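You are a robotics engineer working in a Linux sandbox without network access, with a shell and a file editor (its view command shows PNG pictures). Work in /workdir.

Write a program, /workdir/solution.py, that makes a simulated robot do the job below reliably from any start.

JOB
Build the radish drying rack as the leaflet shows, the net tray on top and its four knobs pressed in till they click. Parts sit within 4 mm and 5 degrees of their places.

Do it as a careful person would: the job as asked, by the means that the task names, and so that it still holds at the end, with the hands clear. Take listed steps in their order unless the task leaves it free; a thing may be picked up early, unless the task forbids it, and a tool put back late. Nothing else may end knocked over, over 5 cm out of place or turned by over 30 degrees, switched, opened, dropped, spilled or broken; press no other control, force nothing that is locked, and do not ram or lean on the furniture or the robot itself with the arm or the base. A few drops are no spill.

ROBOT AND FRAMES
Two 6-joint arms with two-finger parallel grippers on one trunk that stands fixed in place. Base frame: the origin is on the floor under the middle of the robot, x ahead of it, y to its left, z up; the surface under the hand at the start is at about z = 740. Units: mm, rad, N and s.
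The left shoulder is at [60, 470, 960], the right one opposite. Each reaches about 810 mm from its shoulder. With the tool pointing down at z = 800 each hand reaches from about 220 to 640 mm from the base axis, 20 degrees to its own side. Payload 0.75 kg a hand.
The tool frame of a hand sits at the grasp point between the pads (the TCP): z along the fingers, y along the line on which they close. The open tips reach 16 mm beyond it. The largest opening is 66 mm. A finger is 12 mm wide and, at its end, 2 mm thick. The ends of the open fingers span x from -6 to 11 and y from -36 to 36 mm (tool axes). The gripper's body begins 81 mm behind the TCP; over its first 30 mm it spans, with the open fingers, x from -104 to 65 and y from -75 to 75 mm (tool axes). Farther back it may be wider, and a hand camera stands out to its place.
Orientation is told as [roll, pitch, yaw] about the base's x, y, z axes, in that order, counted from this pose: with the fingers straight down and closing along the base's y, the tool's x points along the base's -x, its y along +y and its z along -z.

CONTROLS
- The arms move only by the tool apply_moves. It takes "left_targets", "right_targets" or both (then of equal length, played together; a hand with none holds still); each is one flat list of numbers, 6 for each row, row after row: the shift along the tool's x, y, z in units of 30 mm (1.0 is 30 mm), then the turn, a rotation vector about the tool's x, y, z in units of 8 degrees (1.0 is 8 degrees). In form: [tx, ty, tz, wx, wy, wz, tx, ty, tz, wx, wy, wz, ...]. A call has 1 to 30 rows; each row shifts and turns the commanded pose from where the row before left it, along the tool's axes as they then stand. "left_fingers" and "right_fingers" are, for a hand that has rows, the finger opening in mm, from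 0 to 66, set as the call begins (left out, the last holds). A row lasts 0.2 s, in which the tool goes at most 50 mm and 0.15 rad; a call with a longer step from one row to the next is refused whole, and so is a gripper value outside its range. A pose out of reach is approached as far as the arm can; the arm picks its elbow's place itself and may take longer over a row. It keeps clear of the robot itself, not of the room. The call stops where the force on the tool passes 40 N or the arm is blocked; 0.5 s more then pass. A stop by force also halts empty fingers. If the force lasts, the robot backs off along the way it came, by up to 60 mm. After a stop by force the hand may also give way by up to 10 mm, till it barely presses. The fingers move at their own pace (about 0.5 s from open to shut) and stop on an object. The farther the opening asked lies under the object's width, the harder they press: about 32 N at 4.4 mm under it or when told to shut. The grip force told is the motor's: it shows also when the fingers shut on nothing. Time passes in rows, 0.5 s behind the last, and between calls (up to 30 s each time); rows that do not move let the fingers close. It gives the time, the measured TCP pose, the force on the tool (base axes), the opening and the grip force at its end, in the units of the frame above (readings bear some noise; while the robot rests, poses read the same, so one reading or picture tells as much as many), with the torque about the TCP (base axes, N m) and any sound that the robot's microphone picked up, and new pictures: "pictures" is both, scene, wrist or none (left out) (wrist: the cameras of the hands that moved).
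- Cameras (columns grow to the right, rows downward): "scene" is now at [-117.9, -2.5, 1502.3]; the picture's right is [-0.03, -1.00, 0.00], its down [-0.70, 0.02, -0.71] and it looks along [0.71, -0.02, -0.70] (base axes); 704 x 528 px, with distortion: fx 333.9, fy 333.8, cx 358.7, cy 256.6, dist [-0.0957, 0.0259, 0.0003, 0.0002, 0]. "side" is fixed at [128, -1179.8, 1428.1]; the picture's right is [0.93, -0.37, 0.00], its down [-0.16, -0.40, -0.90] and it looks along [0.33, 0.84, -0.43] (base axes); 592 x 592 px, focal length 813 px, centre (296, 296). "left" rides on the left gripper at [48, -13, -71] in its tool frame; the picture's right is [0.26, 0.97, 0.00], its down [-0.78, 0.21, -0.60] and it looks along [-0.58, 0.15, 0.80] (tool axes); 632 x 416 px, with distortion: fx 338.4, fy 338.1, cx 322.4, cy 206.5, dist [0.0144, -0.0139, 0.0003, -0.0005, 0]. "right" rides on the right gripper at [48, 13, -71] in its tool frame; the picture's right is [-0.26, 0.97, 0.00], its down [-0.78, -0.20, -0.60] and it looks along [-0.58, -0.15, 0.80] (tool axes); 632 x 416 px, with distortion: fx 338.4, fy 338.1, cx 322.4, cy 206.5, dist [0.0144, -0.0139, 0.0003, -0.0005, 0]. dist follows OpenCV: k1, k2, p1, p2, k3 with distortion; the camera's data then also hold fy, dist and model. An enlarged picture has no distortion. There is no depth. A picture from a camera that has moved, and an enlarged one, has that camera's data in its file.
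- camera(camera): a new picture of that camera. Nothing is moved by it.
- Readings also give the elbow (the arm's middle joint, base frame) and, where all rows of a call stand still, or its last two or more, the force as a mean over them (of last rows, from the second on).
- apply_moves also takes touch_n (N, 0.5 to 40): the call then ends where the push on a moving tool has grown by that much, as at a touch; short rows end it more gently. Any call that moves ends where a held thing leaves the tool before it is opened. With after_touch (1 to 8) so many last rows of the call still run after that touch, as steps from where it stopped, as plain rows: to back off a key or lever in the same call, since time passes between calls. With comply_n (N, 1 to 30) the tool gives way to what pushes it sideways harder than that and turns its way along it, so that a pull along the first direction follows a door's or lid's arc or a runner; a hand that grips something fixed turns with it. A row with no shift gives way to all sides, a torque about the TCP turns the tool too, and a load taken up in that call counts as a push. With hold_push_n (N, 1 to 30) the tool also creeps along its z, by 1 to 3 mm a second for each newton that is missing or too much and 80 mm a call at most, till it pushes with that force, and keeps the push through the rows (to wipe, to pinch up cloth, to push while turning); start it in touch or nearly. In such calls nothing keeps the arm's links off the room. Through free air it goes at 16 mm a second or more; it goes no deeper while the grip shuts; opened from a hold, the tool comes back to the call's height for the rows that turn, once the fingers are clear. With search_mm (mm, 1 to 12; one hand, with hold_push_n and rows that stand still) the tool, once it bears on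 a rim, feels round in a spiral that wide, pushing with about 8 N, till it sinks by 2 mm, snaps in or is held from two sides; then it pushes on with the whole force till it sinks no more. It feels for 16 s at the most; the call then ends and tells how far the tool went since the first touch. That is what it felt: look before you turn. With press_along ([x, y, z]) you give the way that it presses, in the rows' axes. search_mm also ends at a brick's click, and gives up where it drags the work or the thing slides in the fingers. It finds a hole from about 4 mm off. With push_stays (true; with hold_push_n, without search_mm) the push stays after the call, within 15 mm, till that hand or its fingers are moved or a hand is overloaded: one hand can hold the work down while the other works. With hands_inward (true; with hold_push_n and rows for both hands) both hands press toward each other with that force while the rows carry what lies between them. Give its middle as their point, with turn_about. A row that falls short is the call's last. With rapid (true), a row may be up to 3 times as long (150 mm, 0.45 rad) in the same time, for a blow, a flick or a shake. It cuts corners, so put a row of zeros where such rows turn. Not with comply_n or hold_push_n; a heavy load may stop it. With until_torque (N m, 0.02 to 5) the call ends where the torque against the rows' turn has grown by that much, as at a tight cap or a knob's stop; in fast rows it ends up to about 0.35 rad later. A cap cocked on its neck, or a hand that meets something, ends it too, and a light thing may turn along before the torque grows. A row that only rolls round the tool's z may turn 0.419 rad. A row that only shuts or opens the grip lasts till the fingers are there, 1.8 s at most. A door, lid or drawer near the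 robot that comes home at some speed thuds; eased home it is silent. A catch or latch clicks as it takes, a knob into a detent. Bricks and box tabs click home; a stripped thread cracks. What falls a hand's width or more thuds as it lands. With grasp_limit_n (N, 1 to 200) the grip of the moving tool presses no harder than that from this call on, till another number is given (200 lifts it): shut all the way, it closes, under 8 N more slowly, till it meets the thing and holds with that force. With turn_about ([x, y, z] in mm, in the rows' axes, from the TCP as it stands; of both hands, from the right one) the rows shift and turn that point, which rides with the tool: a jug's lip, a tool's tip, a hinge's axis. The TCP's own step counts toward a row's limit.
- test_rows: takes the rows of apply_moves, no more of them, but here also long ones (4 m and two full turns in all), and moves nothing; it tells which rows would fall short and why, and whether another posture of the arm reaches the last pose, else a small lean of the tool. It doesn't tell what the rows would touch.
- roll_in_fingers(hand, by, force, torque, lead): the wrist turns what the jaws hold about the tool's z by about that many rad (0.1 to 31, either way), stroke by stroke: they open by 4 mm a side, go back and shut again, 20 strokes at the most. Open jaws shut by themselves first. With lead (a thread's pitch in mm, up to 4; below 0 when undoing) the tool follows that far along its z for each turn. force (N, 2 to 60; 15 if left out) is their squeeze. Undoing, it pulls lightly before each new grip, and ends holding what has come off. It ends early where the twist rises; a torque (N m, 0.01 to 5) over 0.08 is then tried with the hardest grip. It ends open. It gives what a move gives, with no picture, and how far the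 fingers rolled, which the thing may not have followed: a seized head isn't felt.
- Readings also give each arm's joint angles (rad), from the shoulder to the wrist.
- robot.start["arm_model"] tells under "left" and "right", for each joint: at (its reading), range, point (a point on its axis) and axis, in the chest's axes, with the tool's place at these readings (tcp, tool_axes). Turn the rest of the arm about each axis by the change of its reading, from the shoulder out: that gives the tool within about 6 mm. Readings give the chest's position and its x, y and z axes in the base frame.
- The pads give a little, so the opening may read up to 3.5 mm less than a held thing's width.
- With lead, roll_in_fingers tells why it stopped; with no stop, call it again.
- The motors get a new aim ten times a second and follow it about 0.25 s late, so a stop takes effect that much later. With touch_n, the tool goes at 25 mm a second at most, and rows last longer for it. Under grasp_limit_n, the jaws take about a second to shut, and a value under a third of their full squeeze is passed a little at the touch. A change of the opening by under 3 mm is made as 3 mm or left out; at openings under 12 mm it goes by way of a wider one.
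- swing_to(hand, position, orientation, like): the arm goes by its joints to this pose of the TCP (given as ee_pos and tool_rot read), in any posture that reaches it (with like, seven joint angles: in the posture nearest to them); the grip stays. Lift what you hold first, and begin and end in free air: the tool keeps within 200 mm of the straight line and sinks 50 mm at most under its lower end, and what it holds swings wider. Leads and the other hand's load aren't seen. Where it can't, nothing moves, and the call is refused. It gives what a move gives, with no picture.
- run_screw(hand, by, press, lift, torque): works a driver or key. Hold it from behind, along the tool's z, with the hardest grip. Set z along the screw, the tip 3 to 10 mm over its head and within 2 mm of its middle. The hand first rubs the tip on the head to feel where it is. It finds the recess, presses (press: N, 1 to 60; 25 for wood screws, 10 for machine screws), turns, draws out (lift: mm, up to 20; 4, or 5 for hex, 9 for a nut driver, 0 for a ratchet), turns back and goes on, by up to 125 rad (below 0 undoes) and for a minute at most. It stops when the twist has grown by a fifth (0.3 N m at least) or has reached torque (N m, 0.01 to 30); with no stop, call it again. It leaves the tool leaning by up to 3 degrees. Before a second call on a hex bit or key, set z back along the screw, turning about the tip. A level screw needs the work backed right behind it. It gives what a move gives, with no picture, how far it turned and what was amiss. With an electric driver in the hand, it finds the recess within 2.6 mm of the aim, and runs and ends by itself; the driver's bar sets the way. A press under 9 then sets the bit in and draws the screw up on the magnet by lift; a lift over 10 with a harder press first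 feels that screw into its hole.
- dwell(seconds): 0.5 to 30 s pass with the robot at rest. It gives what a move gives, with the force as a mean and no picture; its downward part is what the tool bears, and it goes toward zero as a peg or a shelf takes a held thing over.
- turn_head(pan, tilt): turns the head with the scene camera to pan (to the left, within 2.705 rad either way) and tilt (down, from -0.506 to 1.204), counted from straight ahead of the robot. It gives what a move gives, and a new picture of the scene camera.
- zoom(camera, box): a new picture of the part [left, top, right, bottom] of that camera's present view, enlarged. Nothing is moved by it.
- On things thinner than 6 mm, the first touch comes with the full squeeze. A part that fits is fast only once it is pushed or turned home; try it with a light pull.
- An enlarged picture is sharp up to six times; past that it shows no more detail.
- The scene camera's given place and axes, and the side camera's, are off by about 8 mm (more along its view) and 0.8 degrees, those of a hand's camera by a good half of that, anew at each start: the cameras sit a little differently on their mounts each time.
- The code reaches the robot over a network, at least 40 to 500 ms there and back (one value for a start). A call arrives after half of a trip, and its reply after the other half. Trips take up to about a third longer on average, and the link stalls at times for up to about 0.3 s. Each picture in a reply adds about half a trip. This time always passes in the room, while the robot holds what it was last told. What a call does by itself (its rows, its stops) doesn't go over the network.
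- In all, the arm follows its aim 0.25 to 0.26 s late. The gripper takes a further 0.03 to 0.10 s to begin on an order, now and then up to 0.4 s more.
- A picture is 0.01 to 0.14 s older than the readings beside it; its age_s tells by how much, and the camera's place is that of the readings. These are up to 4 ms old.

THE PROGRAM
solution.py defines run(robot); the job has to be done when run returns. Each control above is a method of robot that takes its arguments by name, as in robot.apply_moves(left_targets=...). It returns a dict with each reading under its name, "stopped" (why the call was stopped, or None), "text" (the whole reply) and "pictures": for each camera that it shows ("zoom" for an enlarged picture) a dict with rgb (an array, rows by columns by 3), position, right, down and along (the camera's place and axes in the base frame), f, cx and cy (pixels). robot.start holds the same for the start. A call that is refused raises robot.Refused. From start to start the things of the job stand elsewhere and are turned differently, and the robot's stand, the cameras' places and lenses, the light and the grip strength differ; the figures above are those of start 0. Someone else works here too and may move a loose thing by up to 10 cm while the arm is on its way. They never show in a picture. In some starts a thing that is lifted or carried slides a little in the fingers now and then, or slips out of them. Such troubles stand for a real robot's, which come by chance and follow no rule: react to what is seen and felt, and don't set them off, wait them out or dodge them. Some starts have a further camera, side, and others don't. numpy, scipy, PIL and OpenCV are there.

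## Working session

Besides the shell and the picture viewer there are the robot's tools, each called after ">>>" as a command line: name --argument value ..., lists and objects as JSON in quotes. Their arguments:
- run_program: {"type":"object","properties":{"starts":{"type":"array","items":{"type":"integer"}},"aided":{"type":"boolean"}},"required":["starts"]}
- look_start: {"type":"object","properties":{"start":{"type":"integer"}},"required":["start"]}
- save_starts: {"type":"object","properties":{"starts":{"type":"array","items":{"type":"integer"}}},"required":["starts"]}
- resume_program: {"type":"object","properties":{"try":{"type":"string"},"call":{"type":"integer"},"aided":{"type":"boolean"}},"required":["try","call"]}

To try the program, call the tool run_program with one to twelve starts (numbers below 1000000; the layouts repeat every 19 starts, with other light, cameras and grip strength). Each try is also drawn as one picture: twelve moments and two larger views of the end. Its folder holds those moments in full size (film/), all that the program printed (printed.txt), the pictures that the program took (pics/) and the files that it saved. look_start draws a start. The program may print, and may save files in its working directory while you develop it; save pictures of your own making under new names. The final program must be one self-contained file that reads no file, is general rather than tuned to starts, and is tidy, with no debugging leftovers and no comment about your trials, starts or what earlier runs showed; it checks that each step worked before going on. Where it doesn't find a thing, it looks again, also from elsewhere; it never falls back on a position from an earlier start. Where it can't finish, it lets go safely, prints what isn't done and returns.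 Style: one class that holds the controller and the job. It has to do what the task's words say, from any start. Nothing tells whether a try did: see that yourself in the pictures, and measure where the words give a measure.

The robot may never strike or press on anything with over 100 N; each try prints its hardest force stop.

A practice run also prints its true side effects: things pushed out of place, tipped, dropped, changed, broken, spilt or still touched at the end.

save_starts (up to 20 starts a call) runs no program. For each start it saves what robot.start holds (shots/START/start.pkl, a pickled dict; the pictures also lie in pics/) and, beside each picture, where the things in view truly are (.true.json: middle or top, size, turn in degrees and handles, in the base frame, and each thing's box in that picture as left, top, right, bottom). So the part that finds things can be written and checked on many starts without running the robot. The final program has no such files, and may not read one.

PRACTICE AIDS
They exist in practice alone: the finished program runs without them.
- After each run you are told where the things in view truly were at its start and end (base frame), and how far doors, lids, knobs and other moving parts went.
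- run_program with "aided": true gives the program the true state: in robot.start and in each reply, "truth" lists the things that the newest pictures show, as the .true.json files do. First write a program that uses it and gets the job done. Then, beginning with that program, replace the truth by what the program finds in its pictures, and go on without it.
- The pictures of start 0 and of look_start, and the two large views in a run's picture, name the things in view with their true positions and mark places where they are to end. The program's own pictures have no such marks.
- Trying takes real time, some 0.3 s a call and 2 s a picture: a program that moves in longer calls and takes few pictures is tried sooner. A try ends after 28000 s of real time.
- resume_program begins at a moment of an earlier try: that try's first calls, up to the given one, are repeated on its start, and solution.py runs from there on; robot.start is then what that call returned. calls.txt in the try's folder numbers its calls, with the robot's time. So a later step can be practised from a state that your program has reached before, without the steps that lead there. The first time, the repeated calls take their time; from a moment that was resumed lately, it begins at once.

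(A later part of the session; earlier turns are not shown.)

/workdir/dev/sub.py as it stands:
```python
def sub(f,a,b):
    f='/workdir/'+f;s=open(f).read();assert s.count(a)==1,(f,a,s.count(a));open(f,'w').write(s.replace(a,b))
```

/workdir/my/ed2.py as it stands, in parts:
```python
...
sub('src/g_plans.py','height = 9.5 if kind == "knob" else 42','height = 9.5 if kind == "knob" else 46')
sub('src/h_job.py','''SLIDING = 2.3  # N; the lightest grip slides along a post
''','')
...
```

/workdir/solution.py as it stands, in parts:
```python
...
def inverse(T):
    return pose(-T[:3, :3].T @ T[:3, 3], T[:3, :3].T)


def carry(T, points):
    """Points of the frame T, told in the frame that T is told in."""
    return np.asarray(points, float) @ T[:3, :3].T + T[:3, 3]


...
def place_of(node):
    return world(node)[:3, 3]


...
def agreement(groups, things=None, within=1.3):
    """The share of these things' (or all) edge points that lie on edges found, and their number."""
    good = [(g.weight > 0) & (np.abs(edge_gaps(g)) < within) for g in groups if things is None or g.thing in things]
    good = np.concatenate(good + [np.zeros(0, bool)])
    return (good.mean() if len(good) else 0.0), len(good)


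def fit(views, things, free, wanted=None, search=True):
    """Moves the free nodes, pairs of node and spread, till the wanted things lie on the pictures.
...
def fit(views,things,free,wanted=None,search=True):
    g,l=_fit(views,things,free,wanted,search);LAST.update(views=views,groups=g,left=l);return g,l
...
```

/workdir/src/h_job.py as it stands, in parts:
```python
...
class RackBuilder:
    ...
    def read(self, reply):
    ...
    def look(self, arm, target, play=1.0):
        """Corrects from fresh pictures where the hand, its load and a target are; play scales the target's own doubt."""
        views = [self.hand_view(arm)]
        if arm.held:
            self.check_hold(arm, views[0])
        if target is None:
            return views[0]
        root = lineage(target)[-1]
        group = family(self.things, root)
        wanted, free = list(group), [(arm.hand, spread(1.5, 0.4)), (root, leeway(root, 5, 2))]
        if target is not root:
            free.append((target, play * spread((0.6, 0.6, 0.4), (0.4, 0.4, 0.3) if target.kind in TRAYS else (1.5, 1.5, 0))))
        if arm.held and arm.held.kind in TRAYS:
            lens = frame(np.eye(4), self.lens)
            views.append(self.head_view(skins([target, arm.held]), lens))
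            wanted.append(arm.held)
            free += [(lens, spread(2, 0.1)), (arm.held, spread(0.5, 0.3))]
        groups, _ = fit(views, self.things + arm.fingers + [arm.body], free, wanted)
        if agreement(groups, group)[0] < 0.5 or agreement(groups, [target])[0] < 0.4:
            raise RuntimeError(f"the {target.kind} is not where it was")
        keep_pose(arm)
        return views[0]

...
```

View /workdir/my/a.png

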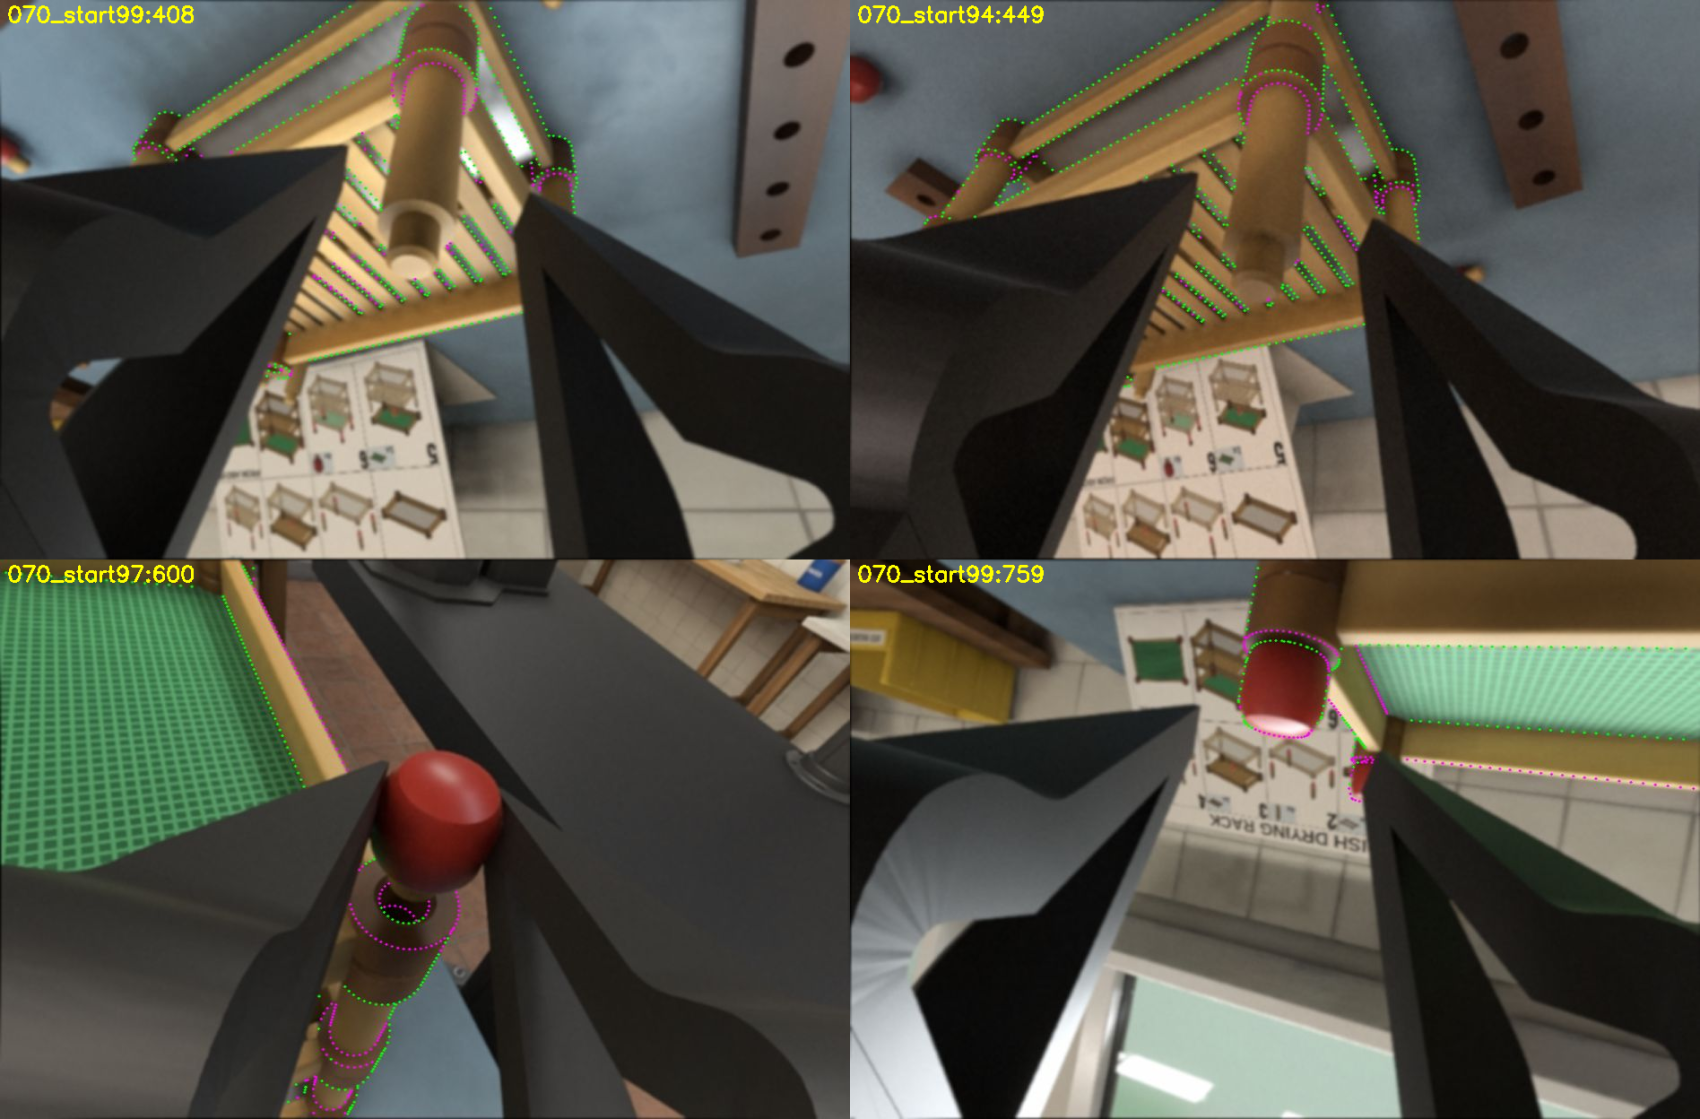

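```bash
cd /workdir; cat > my/ag.py <<'E'
import glob,re,sys
rows=[]
for f in sorted(glob.glob('runs/0[56]*/dbg.txt')+glob.glob('runs/07*/dbg.txt')):
    L=open(f).read().split('\n')
    for i,l in enumerate(L):
        m=re.search(r'\[(\d+) .*look (\w) (.*) rel (.*) moved (.*) a=([\d.]+)/(\d+) all=([\d.]+)/(\d+)',l)
        if m:
            a,n,al,na=float(m[6]),int(m[7]),float(m[8]),int(m[9])
            rows.append((f.split('/')[1],m[1],m[3],m[4],m[5],a,n,al,na))
print(len(rows))
for r in rows:
    if r[0]>='060' and (r[5]<0.45 and not (r[2]=='post' and r[6]<50 and r[7]>0.7) or r[7]<0.55): print(r)
E
python my/ag.py
```

```text
2350
('063_start89', '111', 'knob', '0.1 0.2 0.4', '0.0 0.0 0.0', 0.0, 86, 0.0, 86)
('063_start89', '984', 'board', '-0.0 -0.1 0.0', '0.0 0.0 0.0', 0.0, 0, 0.0, 0)
('063_start89', '993', 'board', '-0.0 -0.2 0.0', '0.0 0.0 0.0', 0.0, 0, 0.0, 0)
('063_start91', '137', 'drip tray', '0.7 -12.9 1.1', '0.5 -11.9 -0.0', 0.46, 197, 0.46, 197)
('068_start88', '134', 'post', '-0.5 6.1 0.5', '-1.5 5.8 0.0', 0.01, 104, 0.58, 246)
('068_start89', '140', 'knob', '-2.2 -9.0 -7.7', '-1.6 -7.3 -7.3', 0.39, 85, 0.39, 85)
('068_start89', '276', 'post', '-0.4 -0.3 0.2', '-0.7 -0.1 0.2', 0.27, 108, 0.53, 179)
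('068_start89', '295', 'drip tray', '5.6 1.1 6.6', '0.0 0.0 0.0', 0.0, 0, 0.0, 0)
('068_start89', '345', 'post', '-3.9 -4.7 0.3', '-3.7 -4.2 0.0', 0.36, 56, 0.36, 56)
('068_start89', '352', 'post', '1.2 1.7 -0.2', '1.2 1.3 0.0', 0.09, 56, 0.09, 56)
('068_start89', '395', 'post', '3.2 4.3 0.1', '2.7 4.4 0.1', 0.03, 80, 0.37, 139)
('068_start89', '629', 'post', '-1.7 1.8 0.4', '-1.5 1.8 0.0', 0.01, 108, 0.42, 277)
('068_start89', '669', 'post', '-2.0 1.8 0.4', '-1.7 2.0 -0.0', 0.01, 109, 0.41, 275)
('068_start89', '723', 'post', '-1.5 1.7 0.6', '-1.4 1.8 -0.0', 0.0, 108, 0.39, 265)
('068_start89', '765', 'post', '-1.8 1.8 0.3', '-1.6 1.8 -0.0', 0.0, 110, 0.42, 278)
('068_start89', '806', 'post', '-1.6 1.8 0.2', '-1.4 1.7 0.0', 0.01, 107, 0.39, 259)
('068_start89', '856', 'post', '-1.4 1.9 0.3', '-1.3 1.7 -0.0', 0.0, 108, 0.4, 267)
('068_start89', '907', 'post', '-1.6 1.7 0.4', '-1.6 1.7 0.0', 0.01, 106, 0.38, 258)
('068_start89', '961', 'post', '-1.8 2.0 0.3', '-1.8 2.0 -0.0', 0.0, 109, 0.39, 265)
('068_start89', '999', 'post', '-1.5 1.8 0.3', '-1.4 1.7 -0.0', 0.01, 108, 0.41, 274)
('068_start89', '1042', 'post', '-1.9 1.9 0.3', '-1.8 1.9 -0.0', 0.0, 109, 0.39, 263)
('068_start89', '1081', 'post', '-1.9 1.8 -0.1', '-1.5 1.9 -0.0', 0.0, 109, 0.39, 266)
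('068_start89', '1132', 'post', '-1.3 1.7 1.8', '-1.6 1.7 0.0', 0.01, 107, 0.39, 263)
('068_start89', '1184', 'post', '-1.6 1.7 0.4', '-1.5 1.7 -0.0', 0.0, 107, 0.38, 256)
('068_start89', '1237', 'post', '-2.2 2.0 0.1', '-1.9 1.8 -0.0', 0.0, 107, 0.36, 259)
('068_start89', '1279', 'post', '-1.8 1.9 -0.2', '-1.7 1.9 -0.0', 0.01, 111, 0.4, 274)
('068_start89', '1331', 'post', '-1.6 1.9 0.3', '-1.5 1.8 -0.0', 0.0, 109, 0.38, 266)
('068_start89', '1384', 'post', '-1.9 2.1 -0.1', '-1.6 2.0 0.0', 0.01, 111, 0.41, 274)
('068_start89', '1434', 'post', '-2.3 2.2 -0.5', '-1.7 1.8 -0.0', 0.0, 106, 0.38, 256)
('068_start89', '1475', 'post', '-1.7 1.9 0.2', '-1.5 1.8 -0.0', 0.0, 108, 0.39, 261)
('068_start89', '1516', 'post', '-1.3 1.7 0.6', '-1.4 1.7 0.0', 0.01, 108, 0.4, 263)
('068_start89', '1556', 'post', '-1.5 1.7 0.1', '-1.3 1.7 0.0', 0.01, 107, 0.39, 262)
('068_start89', '1607', 'post', '-1.8 1.5 0.4', '-1.6 1.6 0.0', 0.01, 107, 0.39, 259)
('068_start89', '1648', 'post', '-1.7 1.7 0.5', '-1.7 1.8 0.0', 0.01, 107, 0.38, 260)
('068_start89', '1700', 'post', '-1.5 1.7 0.5', '-1.5 1.9 0.0', 0.0, 108, 0.38, 263)
('068_start89', '1739', 'post', '-1.7 1.8 0.2', '-1.5 1.8 -0.0', 0.0, 110, 0.4, 272)
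('068_start89', '1779', 'post', '-1.8 2.1 -0.1', '-1.5 1.8 -0.0', 0.0, 111, 0.42, 280)
('069_start94', '362', 'knob', '-0.8 -4.3 1.2', '-0.8 -3.9 0.0', 0.54, 84, 0.54, 84)
('069_start94', '1045', 'net tray', '-1.1 -6.9 3.7', '-1.2 -6.1 0.3', 0.43, 302, 0.51, 415)
('069_start94', '1052', 'net tray', '0.3 0.4 0.4', '0.3 0.4 -0.0', 0.45, 308, 0.52, 399)
('069_start96', '261', 'post', '1.1 1.5 -0.2', '0.6 1.4 -0.2', 0.06, 98, 0.51, 258)
('069_start97', '431', 'slatted tray', '0.3 -0.3 0.2', '0.3 -0.3 0.0', 0.43, 111, 0.42, 113)
('069_start97', '459', 'slatted tray', '-0.3 -0.1 -0.1', '-0.1 -0.2 -0.0', 0.43, 129, 0.44, 134)
('069_start97', '494', 'post', '-1.6 -0.2 0.0', '-1.7 0.2 -0.1', 0.11, 73, 0.59, 500)
('069_start97', '526', 'slatted tray', '0.2 0.0 0.3', '0.0 0.0 0.0', 0.0, 0, 0.0, 0)
('069_start97', '535', 'board', '-0.2 -0.2 -0.1', '0.0 0.0 0.0', 0.0, 0, 0.0, 0)
('069_start97', '577', 'slatted tray', '-0.1 -0.0 0.0', '0.0 0.0 0.0', 0.0, 0, 0.0, 0)
('069_start97', '602', 'board', '0.1 0.0 -0.1', '0.0 0.0 0.0', 0.0, 0, 0.0, 0)
('069_start97', '609', 'board', '0.3 -0.1 0.4', '0.0 0.0 0.0', 0.0, 0, 0.0, 0)
('069_start97', '677', 'slatted tray', '0.1 -0.0 0.4', '0.0 0.0 0.0', 0.0, 0, 0.0, 0)
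('069_start98', '483', 'knob', '-0.0 0.1 0.0', '0.0 0.0 0.0', 0.0, 89, 0.0, 89)
('070_start100', '193', 'drip tray', '0.6 -0.1 0.4', '0.4 0.0 -0.0', 0.01, 130, 0.01, 130)
('070_start102', '277', 'slatted tray', '4.7 1.8 0.5', '5.2 0.8 -0.0', 0.31, 652, 0.31, 652)
('070_start96', '621', 'net tray', '0.1 -0.6 1.1', '-0.3 -0.3 0.0', 0.56, 298, 0.54, 343)
('070_start96', '627', 'net tray', '0.1 -0.1 0.3', '0.2 0.0 -0.0', 0.56, 283, 0.54, 336)
('070_start97', '600', 'net tray', '0.1 0.0 0.4', '0.1 0.0 0.0', 0.52, 197, 0.49, 304)
('070_start99', '739', 'net tray', '1.0 1.9 0.3', '1.0 1.6 0.0', 0.51, 200, 0.51, 200)
('070_start99', '759', 'knob', '-0.6 -0.9 -0.5', '-0.5 -0.6 -0.5', 0.59, 66, 0.49, 266)
```

```bash
cd /workdir; cp -r src src5; cat dev/sub.py; python - <<'E'
import sys;sys.path.insert(0,'dev')
from sub import sub
sub('src/h_job.py','''        groups, _ = fit(views, self.things + arm.fingers + [arm.body], free, wanted)
        if agreement(groups, group)[0] < 0.5 or agreement(groups, [target])[0] < 0.4:
            raise''','''        expected = carry(inverse(arm.hand.T), place_of(target))
        groups, _ = fit(views, self.things + arm.fingers + [arm.body], free, wanted)
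        as_expected = np.linalg.norm(carry(arm.hand.T, expected) - place_of(target)) < 1.5
        share, count = agreement(groups, [target])
        if agreement(groups, group)[0] < (0.4 if as_expected else 0.5) or share < 0.4 and count > 50:
            raise''')
E
python build.py dbg w; python -c "import ast;ast.parse(open('solution.py').read())"
```

```text
def sub(f,a,b):
    f='/workdir/'+f;s=open(f).read();assert s.count(a)==1,(f,a,s.count(a));open(f,'w').write(s.replace(a,b))
2200 lines
```

>>> run_program --starts '[101,103,104,105,106,107,108,109,110,111,112,114]' --aided true

```text
start 101: the program ran to its end; ended at 1206 s after 716 calls; force stops 0; side effects: none; picture: runs/071_start101/film.png
truly, at the start (base frame, mm): drip tray middle [564.0, 6.0, 756.0], turned 1.0 degrees; slatted tray middle [486.0, 343.0, 756.0], turned 165.0 degrees; net tray middle [536.0, -404.0, 756.0], turned 177.0 degrees; bamboo post middle [496.0, 159.0, 785.0], turned -79.0 degrees; bamboo post middle [506.0, -231.0, 785.0], turned -93.0 degrees; bamboo post middle [543.0, 168.0, 785.0], turned -79.0 degrees; bamboo post middle [554.0, -233.0, 785.0], turned -93.0 degrees; bamboo post middle [590.0, 178.0, 785.0], turned -79.0 degrees; bamboo post middle [602.0, -235.0, 785.0], turned -93.0 degrees; bamboo post middle [638.0, 187.0, 785.0], turned -79.0 degrees; bamboo post middle [650.0, -238.0, 785.0], turned -93.0 degrees; corner knob middle [376.0, -68.0, 752.0], turned -49.0 degrees; corner knob middle [465.0, -133.0, 752.0], turned 38.0 degrees; corner knob middle [339.0, 174.0, 752.0], turned 123.0 degrees; corner knob middle [359.0, -383.0, 752.0], turned 83.0 degrees; peg board middle [530.0, -232.0, 748.0], turned -93.0 degrees
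truly, at the end (base frame, mm): drip tray middle [459.0, -36.0, 756.0], turned 89.0 degrees; slatted tray middle [459.0, -37.0, 846.0], turned -91.0 degrees; net tray middle [458.0, -37.0, 936.0], turned -92.0 degrees; bamboo post middle [529.0, 72.0, 801.0], turned -121.0 degrees; bamboo post middle [524.0, -148.0, 801.0], turned -92.0 degrees; bamboo post middle [393.0, 75.0, 801.0], turned -114.0 degrees; bamboo post middle [388.0, -145.0, 801.0], turned -77.0 degrees; bamboo post middle [529.0, 72.0, 891.0], turned -108.0 degrees; bamboo post middle [524.0, -149.0, 891.0], turned -92.0 degrees; bamboo post middle [393.0, 75.0, 891.0], turned -107.0 degrees; bamboo post middle [388.0, -145.0, 891.0], turned -62.0 degrees; corner knob middle [523.0, -148.0, 957.0], turned -99.0 degrees; corner knob middle [387.0, -145.0, 957.0], turned -103.0 degrees; corner knob middle [529.0, 72.0, 957.0], turned 71.0 degrees; corner knob middle [393.0, 75.0, 957.0], turned -151.0 degrees
The rack is built and its four knobs have clicked.
717 calls 1206s cpu 211

start 103: the program ran to its end; ended at 1256 s after 706 calls; force stops 0; side effects: none; picture: runs/071_start103/film.png
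truly, at the start (base frame, mm): drip tray middle [495.0, 69.0, 756.0], turned 143.0 degrees; slatted tray middle [621.0, 443.0, 756.0], turned -12.0 degrees; net tray middle [436.0, -367.0, 756.0], turned 29.0 degrees; bamboo post middle [447.0, 281.0, 785.0], turned -91.0 degrees; bamboo post middle [459.0, -111.0, 785.0], turned -89.0 degrees; bamboo post middle [495.0, 280.0, 785.0], turned -91.0 degrees; bamboo post middle [507.0, -110.0, 785.0], turned -89.0 degrees; bamboo post middle [543.0, 279.0, 785.0], turned -91.0 degrees; bamboo post middle [555.0, -109.0, 785.0], turned -89.0 degrees; bamboo post middle [591.0, 278.0, 785.0], turned -91.0 degrees; bamboo post middle [603.0, -109.0, 785.0], turned -89.0 degrees; corner knob middle [299.0, 354.0, 752.0], turned -80.0 degrees; corner knob middle [346.0, -203.0, 752.0], turned -167.0 degrees; corner knob middle [306.0, 175.0, 752.0], turned 73.0 degrees; corner knob middle [459.0, -186.0, 752.0], turned -1.0 degrees; peg board middle [471.0, 281.0, 748.0], turned -91.0 degrees
truly, at the end (base frame, mm): drip tray middle [452.0, 81.0, 756.0], turned 93.0 degrees; slatted tray middle [452.0, 81.0, 846.0], turned 93.0 degrees; net tray middle [452.0, 80.0, 936.0], turned 93.0 degrees; bamboo post middle [514.0, 195.0, 801.0], turned -147.0 degrees; bamboo post middle [526.0, -25.0, 801.0], turned -73.0 degrees; bamboo post middle [378.0, 187.0, 801.0], turned -117.0 degrees; bamboo post middle [390.0, -33.0, 801.0], turned -67.0 degrees; bamboo post middle [513.0, 194.0, 891.0], turned -87.0 degrees; bamboo post middle [526.0, -25.0, 891.0], turned -70.0 degrees; bamboo post middle [378.0, 186.0, 891.0], turned -104.0 degrees; bamboo post middle [390.0, -33.0, 891.0], turned -57.0 degrees; corner knob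 middle [513.0, 194.0, 957.0], turned 95.0 degrees; corner knob middle [526.0, -26.0, 957.0], turned -101.0 degrees; corner knob middle [377.0, 186.0, 957.0], turned -177.0 degrees; corner knob middle [390.0, -33.0, 957.0], turned -86.0 degrees
The rack is built and its four knobs have clicked.
707 calls 1255s cpu 197 | 260:the slatted tray is not where it was

start 104: the program ran to its end; ended at 1388 s after 778 calls; force stops 0; side effects: none; picture: runs/071_start104/film.png
truly, at the start (base frame, mm): drip tray middle [577.0, 93.0, 756.0], turned -57.0 degrees; slatted tray middle [632.0, 495.0, 756.0], turned -110.0 degrees; net tray middle [467.0, -363.0, 756.0], turned -23.0 degrees; bamboo post middle [476.0, 291.0, 785.0], turned -93.0 degrees; bamboo post middle [419.0, -148.0, 785.0], turned -90.0 degrees; bamboo post middle [524.0, 288.0, 785.0], turned -93.0 degrees; bamboo post middle [467.0, -148.0, 785.0], turned -90.0 degrees; bamboo post middle [572.0, 285.0, 785.0], turned -93.0 degrees; bamboo post middle [515.0, -148.0, 785.0], turned -90.0 degrees; bamboo post middle [620.0, 283.0, 785.0], turned -93.0 degrees; bamboo post middle [563.0, -148.0, 785.0], turned -90.0 degrees; corner knob middle [343.0, 202.0, 752.0], turned -173.0 degrees; corner knob middle [322.0, -28.0, 752.0], turned -67.0 degrees; corner knob middle [440.0, 473.0, 752.0], turned -164.0 degrees; corner knob middle [400.0, -26.0, 752.0], turned -110.0 degrees; peg board middle [443.0, -148.0, 748.0], turned -90.0 degrees
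truly, at the end (base frame, mm): drip tray middle [454.0, 36.0, 756.0], turned -89.0 degrees; slatted tray middle [454.0, 36.0, 846.0], turned -89.0 degrees; net tray middle [453.0, 36.0, 936.0], turned -89.0 degrees; bamboo post middle [520.0, 148.0, 801.0], turned -105.0 degrees; bamboo post middle [524.0, -73.0, 801.0], turned -90.0 degrees; bamboo post middle [384.0, 145.0, 801.0], turned -119.0 degrees; bamboo post middle [388.0, -75.0, 801.0], turned -77.0 degrees; bamboo post middle [519.0, 148.0, 891.0], turned -104.0 degrees; bamboo post middle [524.0, -73.0, 891.0], turned -89.0 degrees; bamboo post middle [383.0, 145.0, 891.0], turned -119.0 degrees; bamboo post middle [388.0, -75.0, 891.0], turned -103.0 degrees; corner knob middle [388.0, -75.0, 957.0], turned -174.0 degrees; corner knob middle [383.0, 145.0, 957.0], turned 43.0 degrees; corner knob middle [519.0, 147.0, 957.0], turned 92.0 degrees; corner knob middle [524.0, -73.0, 957.0], turned -79.0 degrees
The rack is built and its four knobs have clicked.
779 calls 1387s cpu 292 | 575:the knob is not where it was

start 105: the program ran to its end; ended at 1389 s after 763 calls; force stops 0; side effects: none; picture: runs/071_start105/film.png
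truly, at the start (base frame, mm): drip tray middle [459.0, -74.0, 756.0], turned 88.0 degrees; slatted tray middle [449.0, 397.0, 756.0], turned -11.0 degrees; net tray middle [482.0, -506.0, 756.0], turned -113.0 degrees; bamboo post middle [499.0, 179.0, 785.0], turned -85.0 degrees; bamboo post middle [398.0, -270.0, 785.0], turned -84.0 degrees; bamboo post middle [547.0, 183.0, 785.0], turned -85.0 degrees; bamboo post middle [446.0, -265.0, 785.0], turned -84.0 degrees; bamboo post middle [595.0, 187.0, 785.0], turned -85.0 degrees; bamboo post middle [493.0, -259.0, 785.0], turned -84.0 degrees; bamboo post middle [643.0, 191.0, 785.0], turned -85.0 degrees; bamboo post middle [541.0, -254.0, 785.0], turned -84.0 degrees; corner knob middle [341.0, -54.0, 752.0], turned -74.0 degrees; corner knob middle [300.0, 69.0, 752.0], turned 6.0 degrees; corner knob middle [386.0, 101.0, 752.0], turned -109.0 degrees; corner knob middle [298.0, -107.0, 752.0], turned -98.0 degrees; peg board middle [422.0, -267.0, 748.0], turned -84.0 degrees
truly, at the end (base frame, mm): drip tray middle [466.0, -14.0, 756.0], turned 89.0 degrees; slatted tray middle [466.0, -14.0, 846.0], turned 89.0 degrees; net tray middle [466.0, -14.0, 936.0], turned -91.0 degrees; bamboo post middle [535.0, 95.0, 801.0], turned -120.0 degrees; bamboo post middle [533.0, -125.0, 801.0], turned -91.0 degrees; bamboo post middle [399.0, 97.0, 801.0], turned -105.0 degrees; bamboo post middle [397.0, -123.0, 801.0], turned -80.0 degrees; bamboo post middle [536.0, 95.0, 891.0], turned -107.0 degrees; bamboo post middle [533.0, -125.0, 891.0], turned -77.0 degrees; bamboo post middle [400.0, 97.0, 891.0], turned -110.0 degrees; bamboo post middle [397.0, -123.0, 891.0], turned -60.0 degrees; corner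 knob middle [397.0, -123.0, 957.0], turned -4.0 degrees; corner knob middle [400.0, 97.0, 957.0], turned -166.0 degrees; corner knob middle [536.0, 95.0, 957.0], turned 55.0 degrees; corner knob middle [533.0, -125.0, 957.0], turned -91.0 degrees
The rack is built and its four knobs have clicked.
764 calls 1388s cpu 397 | 108:the drip tray is not where it was | 572:the knob slipped out of the left hand

start 106: the program ran to its end; ended at 1438 s after 708 calls; force stops 0; side effects: none; picture: runs/071_start106/film.png
truly, at the start (base frame, mm): drip tray middle [513.0, -101.0, 756.0], turned -80.0 degrees; slatted tray middle [587.0, 263.0, 756.0], turned -165.0 degrees; net tray middle [438.0, -534.0, 756.0], turned 87.0 degrees; bamboo post middle [356.0, 72.0, 785.0], turned -90.0 degrees; bamboo post middle [386.0, -317.0, 785.0], turned -90.0 degrees; bamboo post middle [404.0, 71.0, 785.0], turned -90.0 degrees; bamboo post middle [434.0, -317.0, 785.0], turned -90.0 degrees; bamboo post middle [452.0, 71.0, 785.0], turned -90.0 degrees; bamboo post middle [482.0, -317.0, 785.0], turned -90.0 degrees; bamboo post middle [500.0, 71.0, 785.0], turned -90.0 degrees; bamboo post middle [530.0, -317.0, 785.0], turned -90.0 degrees; corner knob middle [353.0, -14.0, 752.0], turned 24.0 degrees; corner knob middle [306.0, -111.0, 752.0], turned -44.0 degrees; corner knob middle [369.0, 276.0, 752.0], turned -77.0 degrees; corner knob middle [341.0, -248.0, 752.0], turned 97.0 degrees; peg board middle [410.0, -317.0, 748.0], turned -90.0 degrees
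truly, at the end (base frame, mm): drip tray middle [450.0, -115.0, 756.0], turned -90.0 degrees; slatted tray middle [450.0, -115.0, 846.0], turned 90.0 degrees; net tray middle [449.0, -115.0, 936.0], turned -90.0 degrees; bamboo post middle [517.0, -4.0, 801.0], turned -89.0 degrees; bamboo post middle [519.0, -225.0, 801.0], turned -89.0 degrees; bamboo post middle [381.0, -5.0, 801.0], turned -111.0 degrees; bamboo post middle [383.0, -225.0, 801.0], turned -75.0 degrees; bamboo post middle [517.0, -5.0, 891.0], turned -104.0 degrees; bamboo post middle [518.0, -225.0, 891.0], turned -74.0 degrees; bamboo post middle [381.0, -6.0, 891.0], turned -106.0 degrees; bamboo post middle [382.0, -226.0, 891.0], turned -104.0 degrees; corner knob middle [381.0, -6.0, 957.0], turned -162.0 degrees; corner knob middle [382.0, -226.0, 957.0], turned -93.0 degrees; corner knob middle [517.0, -5.0, 957.0], turned 91.0 degrees; corner knob middle [518.0, -225.0, 957.0], turned 151.0 degrees; peg board middle [407.0, -318.0, 748.0], turned -90.0 degrees
The rack is built and its four knobs have clicked.
709 calls 1436s cpu 282 | 105:the drip tray is not where it was

start 107: the program ran to its end; ended at 1209 s after 745 calls; force stops 0; side effects: none; picture: runs/071_start107/film.png
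truly, at the start (base frame, mm): drip tray middle [554.0, 58.0, 756.0], turned 20.0 degrees; slatted tray middle [488.0, 468.0, 756.0], turned -138.0 degrees; net tray middle [510.0, -428.0, 756.0], turned 83.0 degrees; bamboo post middle [448.0, 216.0, 785.0], turned -91.0 degrees; bamboo post middle [488.0, -159.0, 785.0], turned -105.0 degrees; bamboo post middle [496.0, 215.0, 785.0], turned -91.0 degrees; bamboo post middle [534.0, -172.0, 785.0], turned -105.0 degrees; bamboo post middle [544.0, 215.0, 785.0], turned -91.0 degrees; bamboo post middle [581.0, -184.0, 785.0], turned -105.0 degrees; bamboo post middle [592.0, 214.0, 785.0], turned -91.0 degrees; bamboo post middle [627.0, -197.0, 785.0], turned -105.0 degrees; corner knob middle [651.0, 250.0, 752.0], turned -25.0 degrees; corner knob middle [347.0, -258.0, 752.0], turned -161.0 degrees; corner knob middle [310.0, -2.0, 752.0], turned -83.0 degrees; corner knob middle [359.0, -20.0, 752.0], turned -113.0 degrees; peg board middle [472.0, 216.0, 748.0], turned -91.0 degrees
truly, at the end (base frame, mm): drip tray middle [483.0, 23.0, 756.0], turned 2.0 degrees; slatted tray middle [483.0, 23.0, 846.0], turned -178.0 degrees; net tray middle [483.0, 23.0, 936.0], turned -178.0 degrees; bamboo post middle [591.0, 94.0, 801.0], turned -148.0 degrees; bamboo post middle [595.0, -42.0, 801.0], turned -42.0 degrees; bamboo post middle [371.0, 87.0, 801.0], turned -105.0 degrees; bamboo post middle [375.0, -49.0, 801.0], turned -72.0 degrees; bamboo post middle [591.0, 94.0, 891.0], turned -87.0 degrees; bamboo post middle [595.0, -41.0, 891.0], turned -58.0 degrees; bamboo post middle [371.0, 87.0, 891.0], turned -117.0 degrees; bamboo post middle [375.0, -49.0, 891.0], turned -75.0 degrees; corner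 knob middle [591.0, 94.0, 957.0], turned 108.0 degrees; corner knob middle [595.0, -42.0, 957.0], turned -106.0 degrees; corner knob middle [371.0, 87.0, 957.0], turned -151.0 degrees; corner knob middle [375.0, -49.0, 957.0], turned 150.0 degrees
The rack is built and its four knobs have clicked.
746 calls 1209s cpu 180 | 284:the slatted tray is not where it was

start 108: the program ran to its end; ended at 1493 s after 800 calls; force stops 0; side effects: none; picture: runs/071_start108/film.png
truly, at the start (base frame, mm): drip tray middle [587.0, 186.0, 756.0], turned 71.0 degrees; slatted tray middle [509.0, 619.0, 756.0], turned 51.0 degrees; net tray middle [499.0, -183.0, 756.0], turned 110.0 degrees; bamboo post middle [407.0, 413.0, 785.0], turned -88.0 degrees; bamboo post middle [427.0, -1.0, 785.0], turned -90.0 degrees; bamboo post middle [455.0, 414.0, 785.0], turned -88.0 degrees; bamboo post middle [475.0, -1.0, 785.0], turned -90.0 degrees; bamboo post middle [503.0, 416.0, 785.0], turned -88.0 degrees; bamboo post middle [523.0, 0.0, 785.0], turned -90.0 degrees; bamboo post middle [551.0, 417.0, 785.0], turned -88.0 degrees; bamboo post middle [571.0, 0.0, 785.0], turned -90.0 degrees; corner knob middle [350.0, 77.0, 752.0], turned -30.0 degrees; corner knob middle [329.0, -95.0, 752.0], turned -7.0 degrees; corner knob middle [406.0, 137.0, 752.0], turned 145.0 degrees; corner knob middle [327.0, 282.0, 752.0], turned 155.0 degrees; peg board middle [451.0, -1.0, 748.0], turned -90.0 degrees
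truly, at the end (base frame, mm): drip tray middle [448.0, 175.0, 756.0], turned 92.0 degrees; slatted tray middle [448.0, 175.0, 846.0], turned -88.0 degrees; net tray middle [448.0, 175.0, 936.0], turned 92.0 degrees; bamboo post middle [513.0, 286.0, 801.0], turned -60.0 degrees; bamboo post middle [519.0, 67.0, 801.0], turned -118.0 degrees; bamboo post middle [377.0, 283.0, 801.0], turned -79.0 degrees; bamboo post middle [383.0, 63.0, 801.0], turned -148.0 degrees; bamboo post middle [513.0, 287.0, 891.0], turned -119.0 degrees; bamboo post middle [519.0, 67.0, 891.0], turned -59.0 degrees; bamboo post middle [377.0, 283.0, 891.0], turned -152.0 degrees; bamboo post middle [383.0, 63.0, 891.0], turned -26.0 degrees; corner knob middle [519.0, 67.0, 957.0], turned -57.0 degrees; corner knob middle [376.0, 282.0, 957.0], turned 92.0 degrees; corner knob middle [383.0, 63.0, 957.0], turned -87.0 degrees; corner knob middle [512.0, 287.0, 957.0], turned 81.0 degrees; peg board middle [433.0, 413.0, 748.0], turned -88.0 degrees
The rack is built and its four knobs have clicked.
801 calls 1492s cpu 198 | 139:the knob is not where it was

start 109: the program ran to its end; ended at 1589 s after 756 calls; force stops 0; side effects: none; picture: runs/071_start109/film.png
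truly, at the start (base frame, mm): drip tray middle [597.0, 70.0, 756.0], turned -161.0 degrees; slatted tray middle [511.0, 414.0, 756.0], turned 4.0 degrees; net tray middle [483.0, -295.0, 756.0], turned 32.0 degrees; bamboo post middle [420.0, 271.0, 785.0], turned -91.0 degrees; bamboo post middle [436.0, -117.0, 785.0], turned -90.0 degrees; bamboo post middle [468.0, 270.0, 785.0], turned -91.0 degrees; bamboo post middle [484.0, -117.0, 785.0], turned -90.0 degrees; bamboo post middle [516.0, 269.0, 785.0], turned -91.0 degrees; bamboo post middle [532.0, -117.0, 785.0], turned -90.0 degrees; bamboo post middle [564.0, 269.0, 785.0], turned -91.0 degrees; bamboo post middle [580.0, -117.0, 785.0], turned -90.0 degrees; corner knob middle [341.0, 27.0, 752.0], turned -84.0 degrees; corner knob middle [389.0, -37.0, 752.0], turned -20.0 degrees; corner knob middle [671.0, 263.0, 752.0], turned -179.0 degrees; corner knob middle [312.0, -51.0, 752.0], turned 130.0 degrees; peg board middle [460.0, -117.0, 748.0], turned -90.0 degrees
truly, at the end (base frame, mm): drip tray middle [430.0, 67.0, 756.0], turned -89.0 degrees; slatted tray middle [430.0, 68.0, 846.0], turned -89.0 degrees; net tray middle [430.0, 68.0, 936.0], turned -89.0 degrees; bamboo post middle [497.0, 178.0, 801.0], turned -90.0 degrees; bamboo post middle [499.0, -42.0, 801.0], turned -77.0 degrees; bamboo post middle [361.0, 177.0, 801.0], turned -107.0 degrees; bamboo post middle [364.0, -43.0, 801.0], turned -86.0 degrees; bamboo post middle [497.0, 179.0, 891.0], turned -105.0 degrees; bamboo post middle [499.0, -42.0, 891.0], turned -76.0 degrees; bamboo post middle [361.0, 177.0, 891.0], turned -105.0 degrees; bamboo post middle [364.0, -43.0, 891.0], turned -89.0 degrees; corner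 knob middle [497.0, 179.0, 957.0], turned 125.0 degrees; corner knob middle [499.0, -41.0, 957.0], turned -123.0 degrees; corner knob middle [361.0, 177.0, 957.0], turned 103.0 degrees; corner knob middle [363.0, -43.0, 957.0], turned -57.0 degrees
The rack is built and its four knobs have clicked.
757 calls 1587s cpu 281

start 110: the program ran to its end; ended at 1468 s after 857 calls; force stops 0; side effects: none; picture: runs/071_start110/film.png
truly, at the start (base frame, mm): drip tray middle [558.0, -129.0, 756.0], turned -179.0 degrees; slatted tray middle [537.0, 290.0, 756.0], turned 34.0 degrees; net tray middle [525.0, -495.0, 756.0], turned 141.0 degrees; bamboo post middle [489.0, 88.0, 785.0], turned -85.0 degrees; bamboo post middle [404.0, -269.0, 785.0], turned -94.0 degrees; bamboo post middle [537.0, 93.0, 785.0], turned -85.0 degrees; bamboo post middle [452.0, -272.0, 785.0], turned -94.0 degrees; bamboo post middle [584.0, 97.0, 785.0], turned -85.0 degrees; bamboo post middle [500.0, -276.0, 785.0], turned -94.0 degrees; bamboo post middle [632.0, 102.0, 785.0], turned -85.0 degrees; bamboo post middle [548.0, -279.0, 785.0], turned -94.0 degrees; corner knob middle [363.0, -80.0, 752.0], turned -37.0 degrees; corner knob middle [397.0, -133.0, 752.0], turned -94.0 degrees; corner knob middle [331.0, 20.0, 752.0], turned -68.0 degrees; corner knob middle [307.0, -41.0, 752.0], turned 90.0 degrees; peg board middle [428.0, -271.0, 748.0], turned -94.0 degrees
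truly, at the end (base frame, mm): drip tray middle [483.0, -85.0, 756.0], turned 105.0 degrees; slatted tray middle [482.0, -85.0, 846.0], turned -75.0 degrees; net tray middle [482.0, -85.0, 936.0], turned -75.0 degrees; bamboo post middle [520.0, 39.0, 801.0], turned -75.0 degrees; bamboo post middle [577.0, -173.0, 801.0], turned -27.0 degrees; bamboo post middle [388.0, 3.0, 801.0], turned -91.0 degrees; bamboo post middle [446.0, -209.0, 801.0], turned -136.0 degrees; bamboo post middle [519.0, 39.0, 891.0], turned -90.0 degrees; bamboo post middle [576.0, -173.0, 891.0], turned -104.0 degrees; bamboo post middle [388.0, 4.0, 891.0], turned -104.0 degrees; bamboo post middle [445.0, -209.0, 891.0], turned -74.0 degrees; corner knob middle [519.0, 39.0, 957.0], turned -161.0 degrees; corner knob middle [576.0, -173.0, 957.0], turned -89.0 degrees; corner knob middle [388.0, 4.0, 957.0], turned 125.0 degrees; corner knob middle [445.0, -209.0, 957.0], turned -75.0 degrees
The rack is built and its four knobs have clicked.
858 calls 1467s cpu 206 | 50:the knob is not where it was

start 111: the program ran to its end; ended at 1310 s after 773 calls; force stops 0; side effects: none; picture: runs/071_start111/film.png
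truly, at the start (base frame, mm): drip tray middle [519.0, 190.0, 756.0], turned 175.0 degrees; slatted tray middle [560.0, 572.0, 756.0], turned -165.0 degrees; net tray middle [450.0, -271.0, 756.0], turned 133.0 degrees; bamboo post middle [386.0, 327.0, 785.0], turned -90.0 degrees; bamboo post middle [399.0, -78.0, 785.0], turned -92.0 degrees; bamboo post middle [434.0, 327.0, 785.0], turned -90.0 degrees; bamboo post middle [447.0, -80.0, 785.0], turned -92.0 degrees; bamboo post middle [482.0, 327.0, 785.0], turned -90.0 degrees; bamboo post middle [495.0, -81.0, 785.0], turned -92.0 degrees; bamboo post middle [530.0, 327.0, 785.0], turned -90.0 degrees; bamboo post middle [542.0, -83.0, 785.0], turned -92.0 degrees; corner knob middle [257.0, 218.0, 752.0], turned 42.0 degrees; corner knob middle [532.0, 22.0, 752.0], turned -24.0 degrees; corner knob middle [625.0, 344.0, 752.0], turned -64.0 degrees; corner knob middle [302.0, 103.0, 752.0], turned -167.0 degrees; peg board middle [423.0, -79.0, 748.0], turned -92.0 degrees
truly, at the end (base frame, mm): drip tray middle [443.0, 115.0, 756.0], turned -105.0 degrees; slatted tray middle [443.0, 115.0, 846.0], turned 75.0 degrees; net tray middle [443.0, 116.0, 936.0], turned 75.0 degrees; bamboo post middle [536.0, 205.0, 801.0], turned -105.0 degrees; bamboo post middle [481.0, -8.0, 801.0], turned -75.0 degrees; bamboo post middle [405.0, 239.0, 801.0], turned -105.0 degrees; bamboo post middle [349.0, 26.0, 801.0], turned -75.0 degrees; bamboo post middle [536.0, 205.0, 891.0], turned -90.0 degrees; bamboo post middle [481.0, -8.0, 891.0], turned -89.0 degrees; bamboo post middle [405.0, 239.0, 891.0], turned -105.0 degrees; bamboo post middle [349.0, 26.0, 891.0], turned -91.0 degrees; corner knob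 middle [536.0, 205.0, 957.0], turned 75.0 degrees; corner knob middle [480.0, -8.0, 957.0], turned -78.0 degrees; corner knob middle [349.0, 26.0, 957.0], turned -165.0 degrees; corner knob middle [405.0, 239.0, 957.0], turned 110.0 degrees; peg board middle [409.0, 327.0, 748.0], turned -90.0 degrees
The rack is built and its four knobs have clicked.
774 calls 1309s cpu 246 | 279:the slatted tray slipped out of the left hand | 296:the slatted tray slipped out of the left hand

start 112: the program ran to its end; ended at 1151 s after 704 calls; force stops 0; side effects: none; picture: runs/071_start112/film.png
truly, at the start (base frame, mm): drip tray middle [535.0, -41.0, 756.0], turned 81.0 degrees; slatted tray middle [505.0, 354.0, 756.0], turned 129.0 degrees; net tray middle [525.0, -495.0, 756.0], turned -41.0 degrees; bamboo post middle [468.0, 132.0, 785.0], turned -89.0 degrees; bamboo post middle [494.0, -230.0, 785.0], turned -89.0 degrees; bamboo post middle [516.0, 133.0, 785.0], turned -89.0 degrees; bamboo post middle [542.0, -230.0, 785.0], turned -89.0 degrees; bamboo post middle [564.0, 133.0, 785.0], turned -89.0 degrees; bamboo post middle [590.0, -229.0, 785.0], turned -89.0 degrees; bamboo post middle [612.0, 134.0, 785.0], turned -89.0 degrees; bamboo post middle [638.0, -228.0, 785.0], turned -89.0 degrees; corner knob middle [309.0, 127.0, 752.0], turned -77.0 degrees; corner knob middle [338.0, 31.0, 752.0], turned -176.0 degrees; corner knob middle [317.0, -47.0, 752.0], turned 23.0 degrees; corner knob middle [347.0, -322.0, 752.0], turned 90.0 degrees; peg board middle [492.0, 132.0, 748.0], turned -89.0 degrees
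truly, at the end (base frame, mm): drip tray middle [449.0, -52.0, 756.0], turned 90.0 degrees; slatted tray middle [449.0, -52.0, 846.0], turned 90.0 degrees; net tray middle [449.0, -52.0, 936.0], turned 90.0 degrees; bamboo post middle [516.0, 58.0, 801.0], turned -105.0 degrees; bamboo post middle [517.0, -162.0, 801.0], turned -92.0 degrees; bamboo post middle [380.0, 58.0, 801.0], turned -119.0 degrees; bamboo post middle [381.0, -162.0, 801.0], turned -67.0 degrees; bamboo post middle [516.0, 58.0, 891.0], turned -104.0 degrees; bamboo post middle [518.0, -162.0, 891.0], turned -105.0 degrees; bamboo post middle [380.0, 58.0, 891.0], turned -118.0 degrees; bamboo post middle [382.0, -163.0, 891.0], turned -74.0 degrees; corner knob middle [380.0, 57.0, 957.0], turned 60.0 degrees; corner knob middle [516.0, 58.0, 957.0], turned 122.0 degrees; corner knob middle [382.0, -163.0, 957.0], turned -161.0 degrees; corner knob middle [518.0, -162.0, 957.0], turned -90.0 degrees
The rack is built and its four knobs have clicked.
705 calls 1151s cpu 169

start 114: the program ran to its end; ended at 1688 s after 852 calls; force stops 0; side effects: none; picture: runs/071_start114/film.png
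truly, at the start (base frame, mm): drip tray middle [574.0, 85.0, 756.0], turned -15.0 degrees; slatted tray middle [491.0, 512.0, 756.0], turned 179.0 degrees; net tray middle [468.0, -360.0, 756.0], turned 138.0 degrees; bamboo post middle [538.0, 327.0, 785.0], turned -77.0 degrees; bamboo post middle [500.0, -123.0, 785.0], turned -81.0 degrees; bamboo post middle [585.0, 338.0, 785.0], turned -77.0 degrees; bamboo post middle [548.0, -116.0, 785.0], turned -81.0 degrees; bamboo post middle [632.0, 348.0, 785.0], turned -77.0 degrees; bamboo post middle [595.0, -109.0, 785.0], turned -81.0 degrees; bamboo post middle [679.0, 359.0, 785.0], turned -77.0 degrees; bamboo post middle [643.0, -102.0, 785.0], turned -81.0 degrees; corner knob middle [377.0, 154.0, 752.0], turned 60.0 degrees; corner knob middle [396.0, 19.0, 752.0], turned -104.0 degrees; corner knob middle [388.0, 69.0, 752.0], turned -1.0 degrees; corner knob middle [313.0, -167.0, 752.0], turned -12.0 degrees; peg board middle [524.0, -120.0, 748.0], turned -81.0 degrees
truly, at the end (base frame, mm): drip tray middle [466.0, 69.0, 756.0], turned -84.0 degrees; slatted tray middle [466.0, 69.0, 846.0], turned 96.0 degrees; net tray middle [467.0, 68.0, 936.0], turned 96.0 degrees; bamboo post middle [523.0, 185.0, 801.0], turned -84.0 degrees; bamboo post middle [546.0, -34.0, 801.0], turned -85.0 degrees; bamboo post middle [387.0, 171.0, 801.0], turned -108.0 degrees; bamboo post middle [410.0, -48.0, 801.0], turned -65.0 degrees; bamboo post middle [523.0, 185.0, 891.0], turned -127.0 degrees; bamboo post middle [545.0, -34.0, 891.0], turned -85.0 degrees; bamboo post middle [388.0, 171.0, 891.0], turned -101.0 degrees; bamboo post middle [410.0, -48.0, 891.0], turned -68.0 degrees; corner knob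 middle [410.0, -48.0, 957.0], turned 92.0 degrees; corner knob middle [388.0, 171.0, 957.0], turned 99.0 degrees; corner knob middle [523.0, 185.0, 957.0], turned -118.0 degrees; corner knob middle [545.0, -34.0, 957.0], turned -84.0 degrees
The rack is built and its four knobs have clicked.
853 calls 1686s cpu 397 | 611:the knob is not where it was
```

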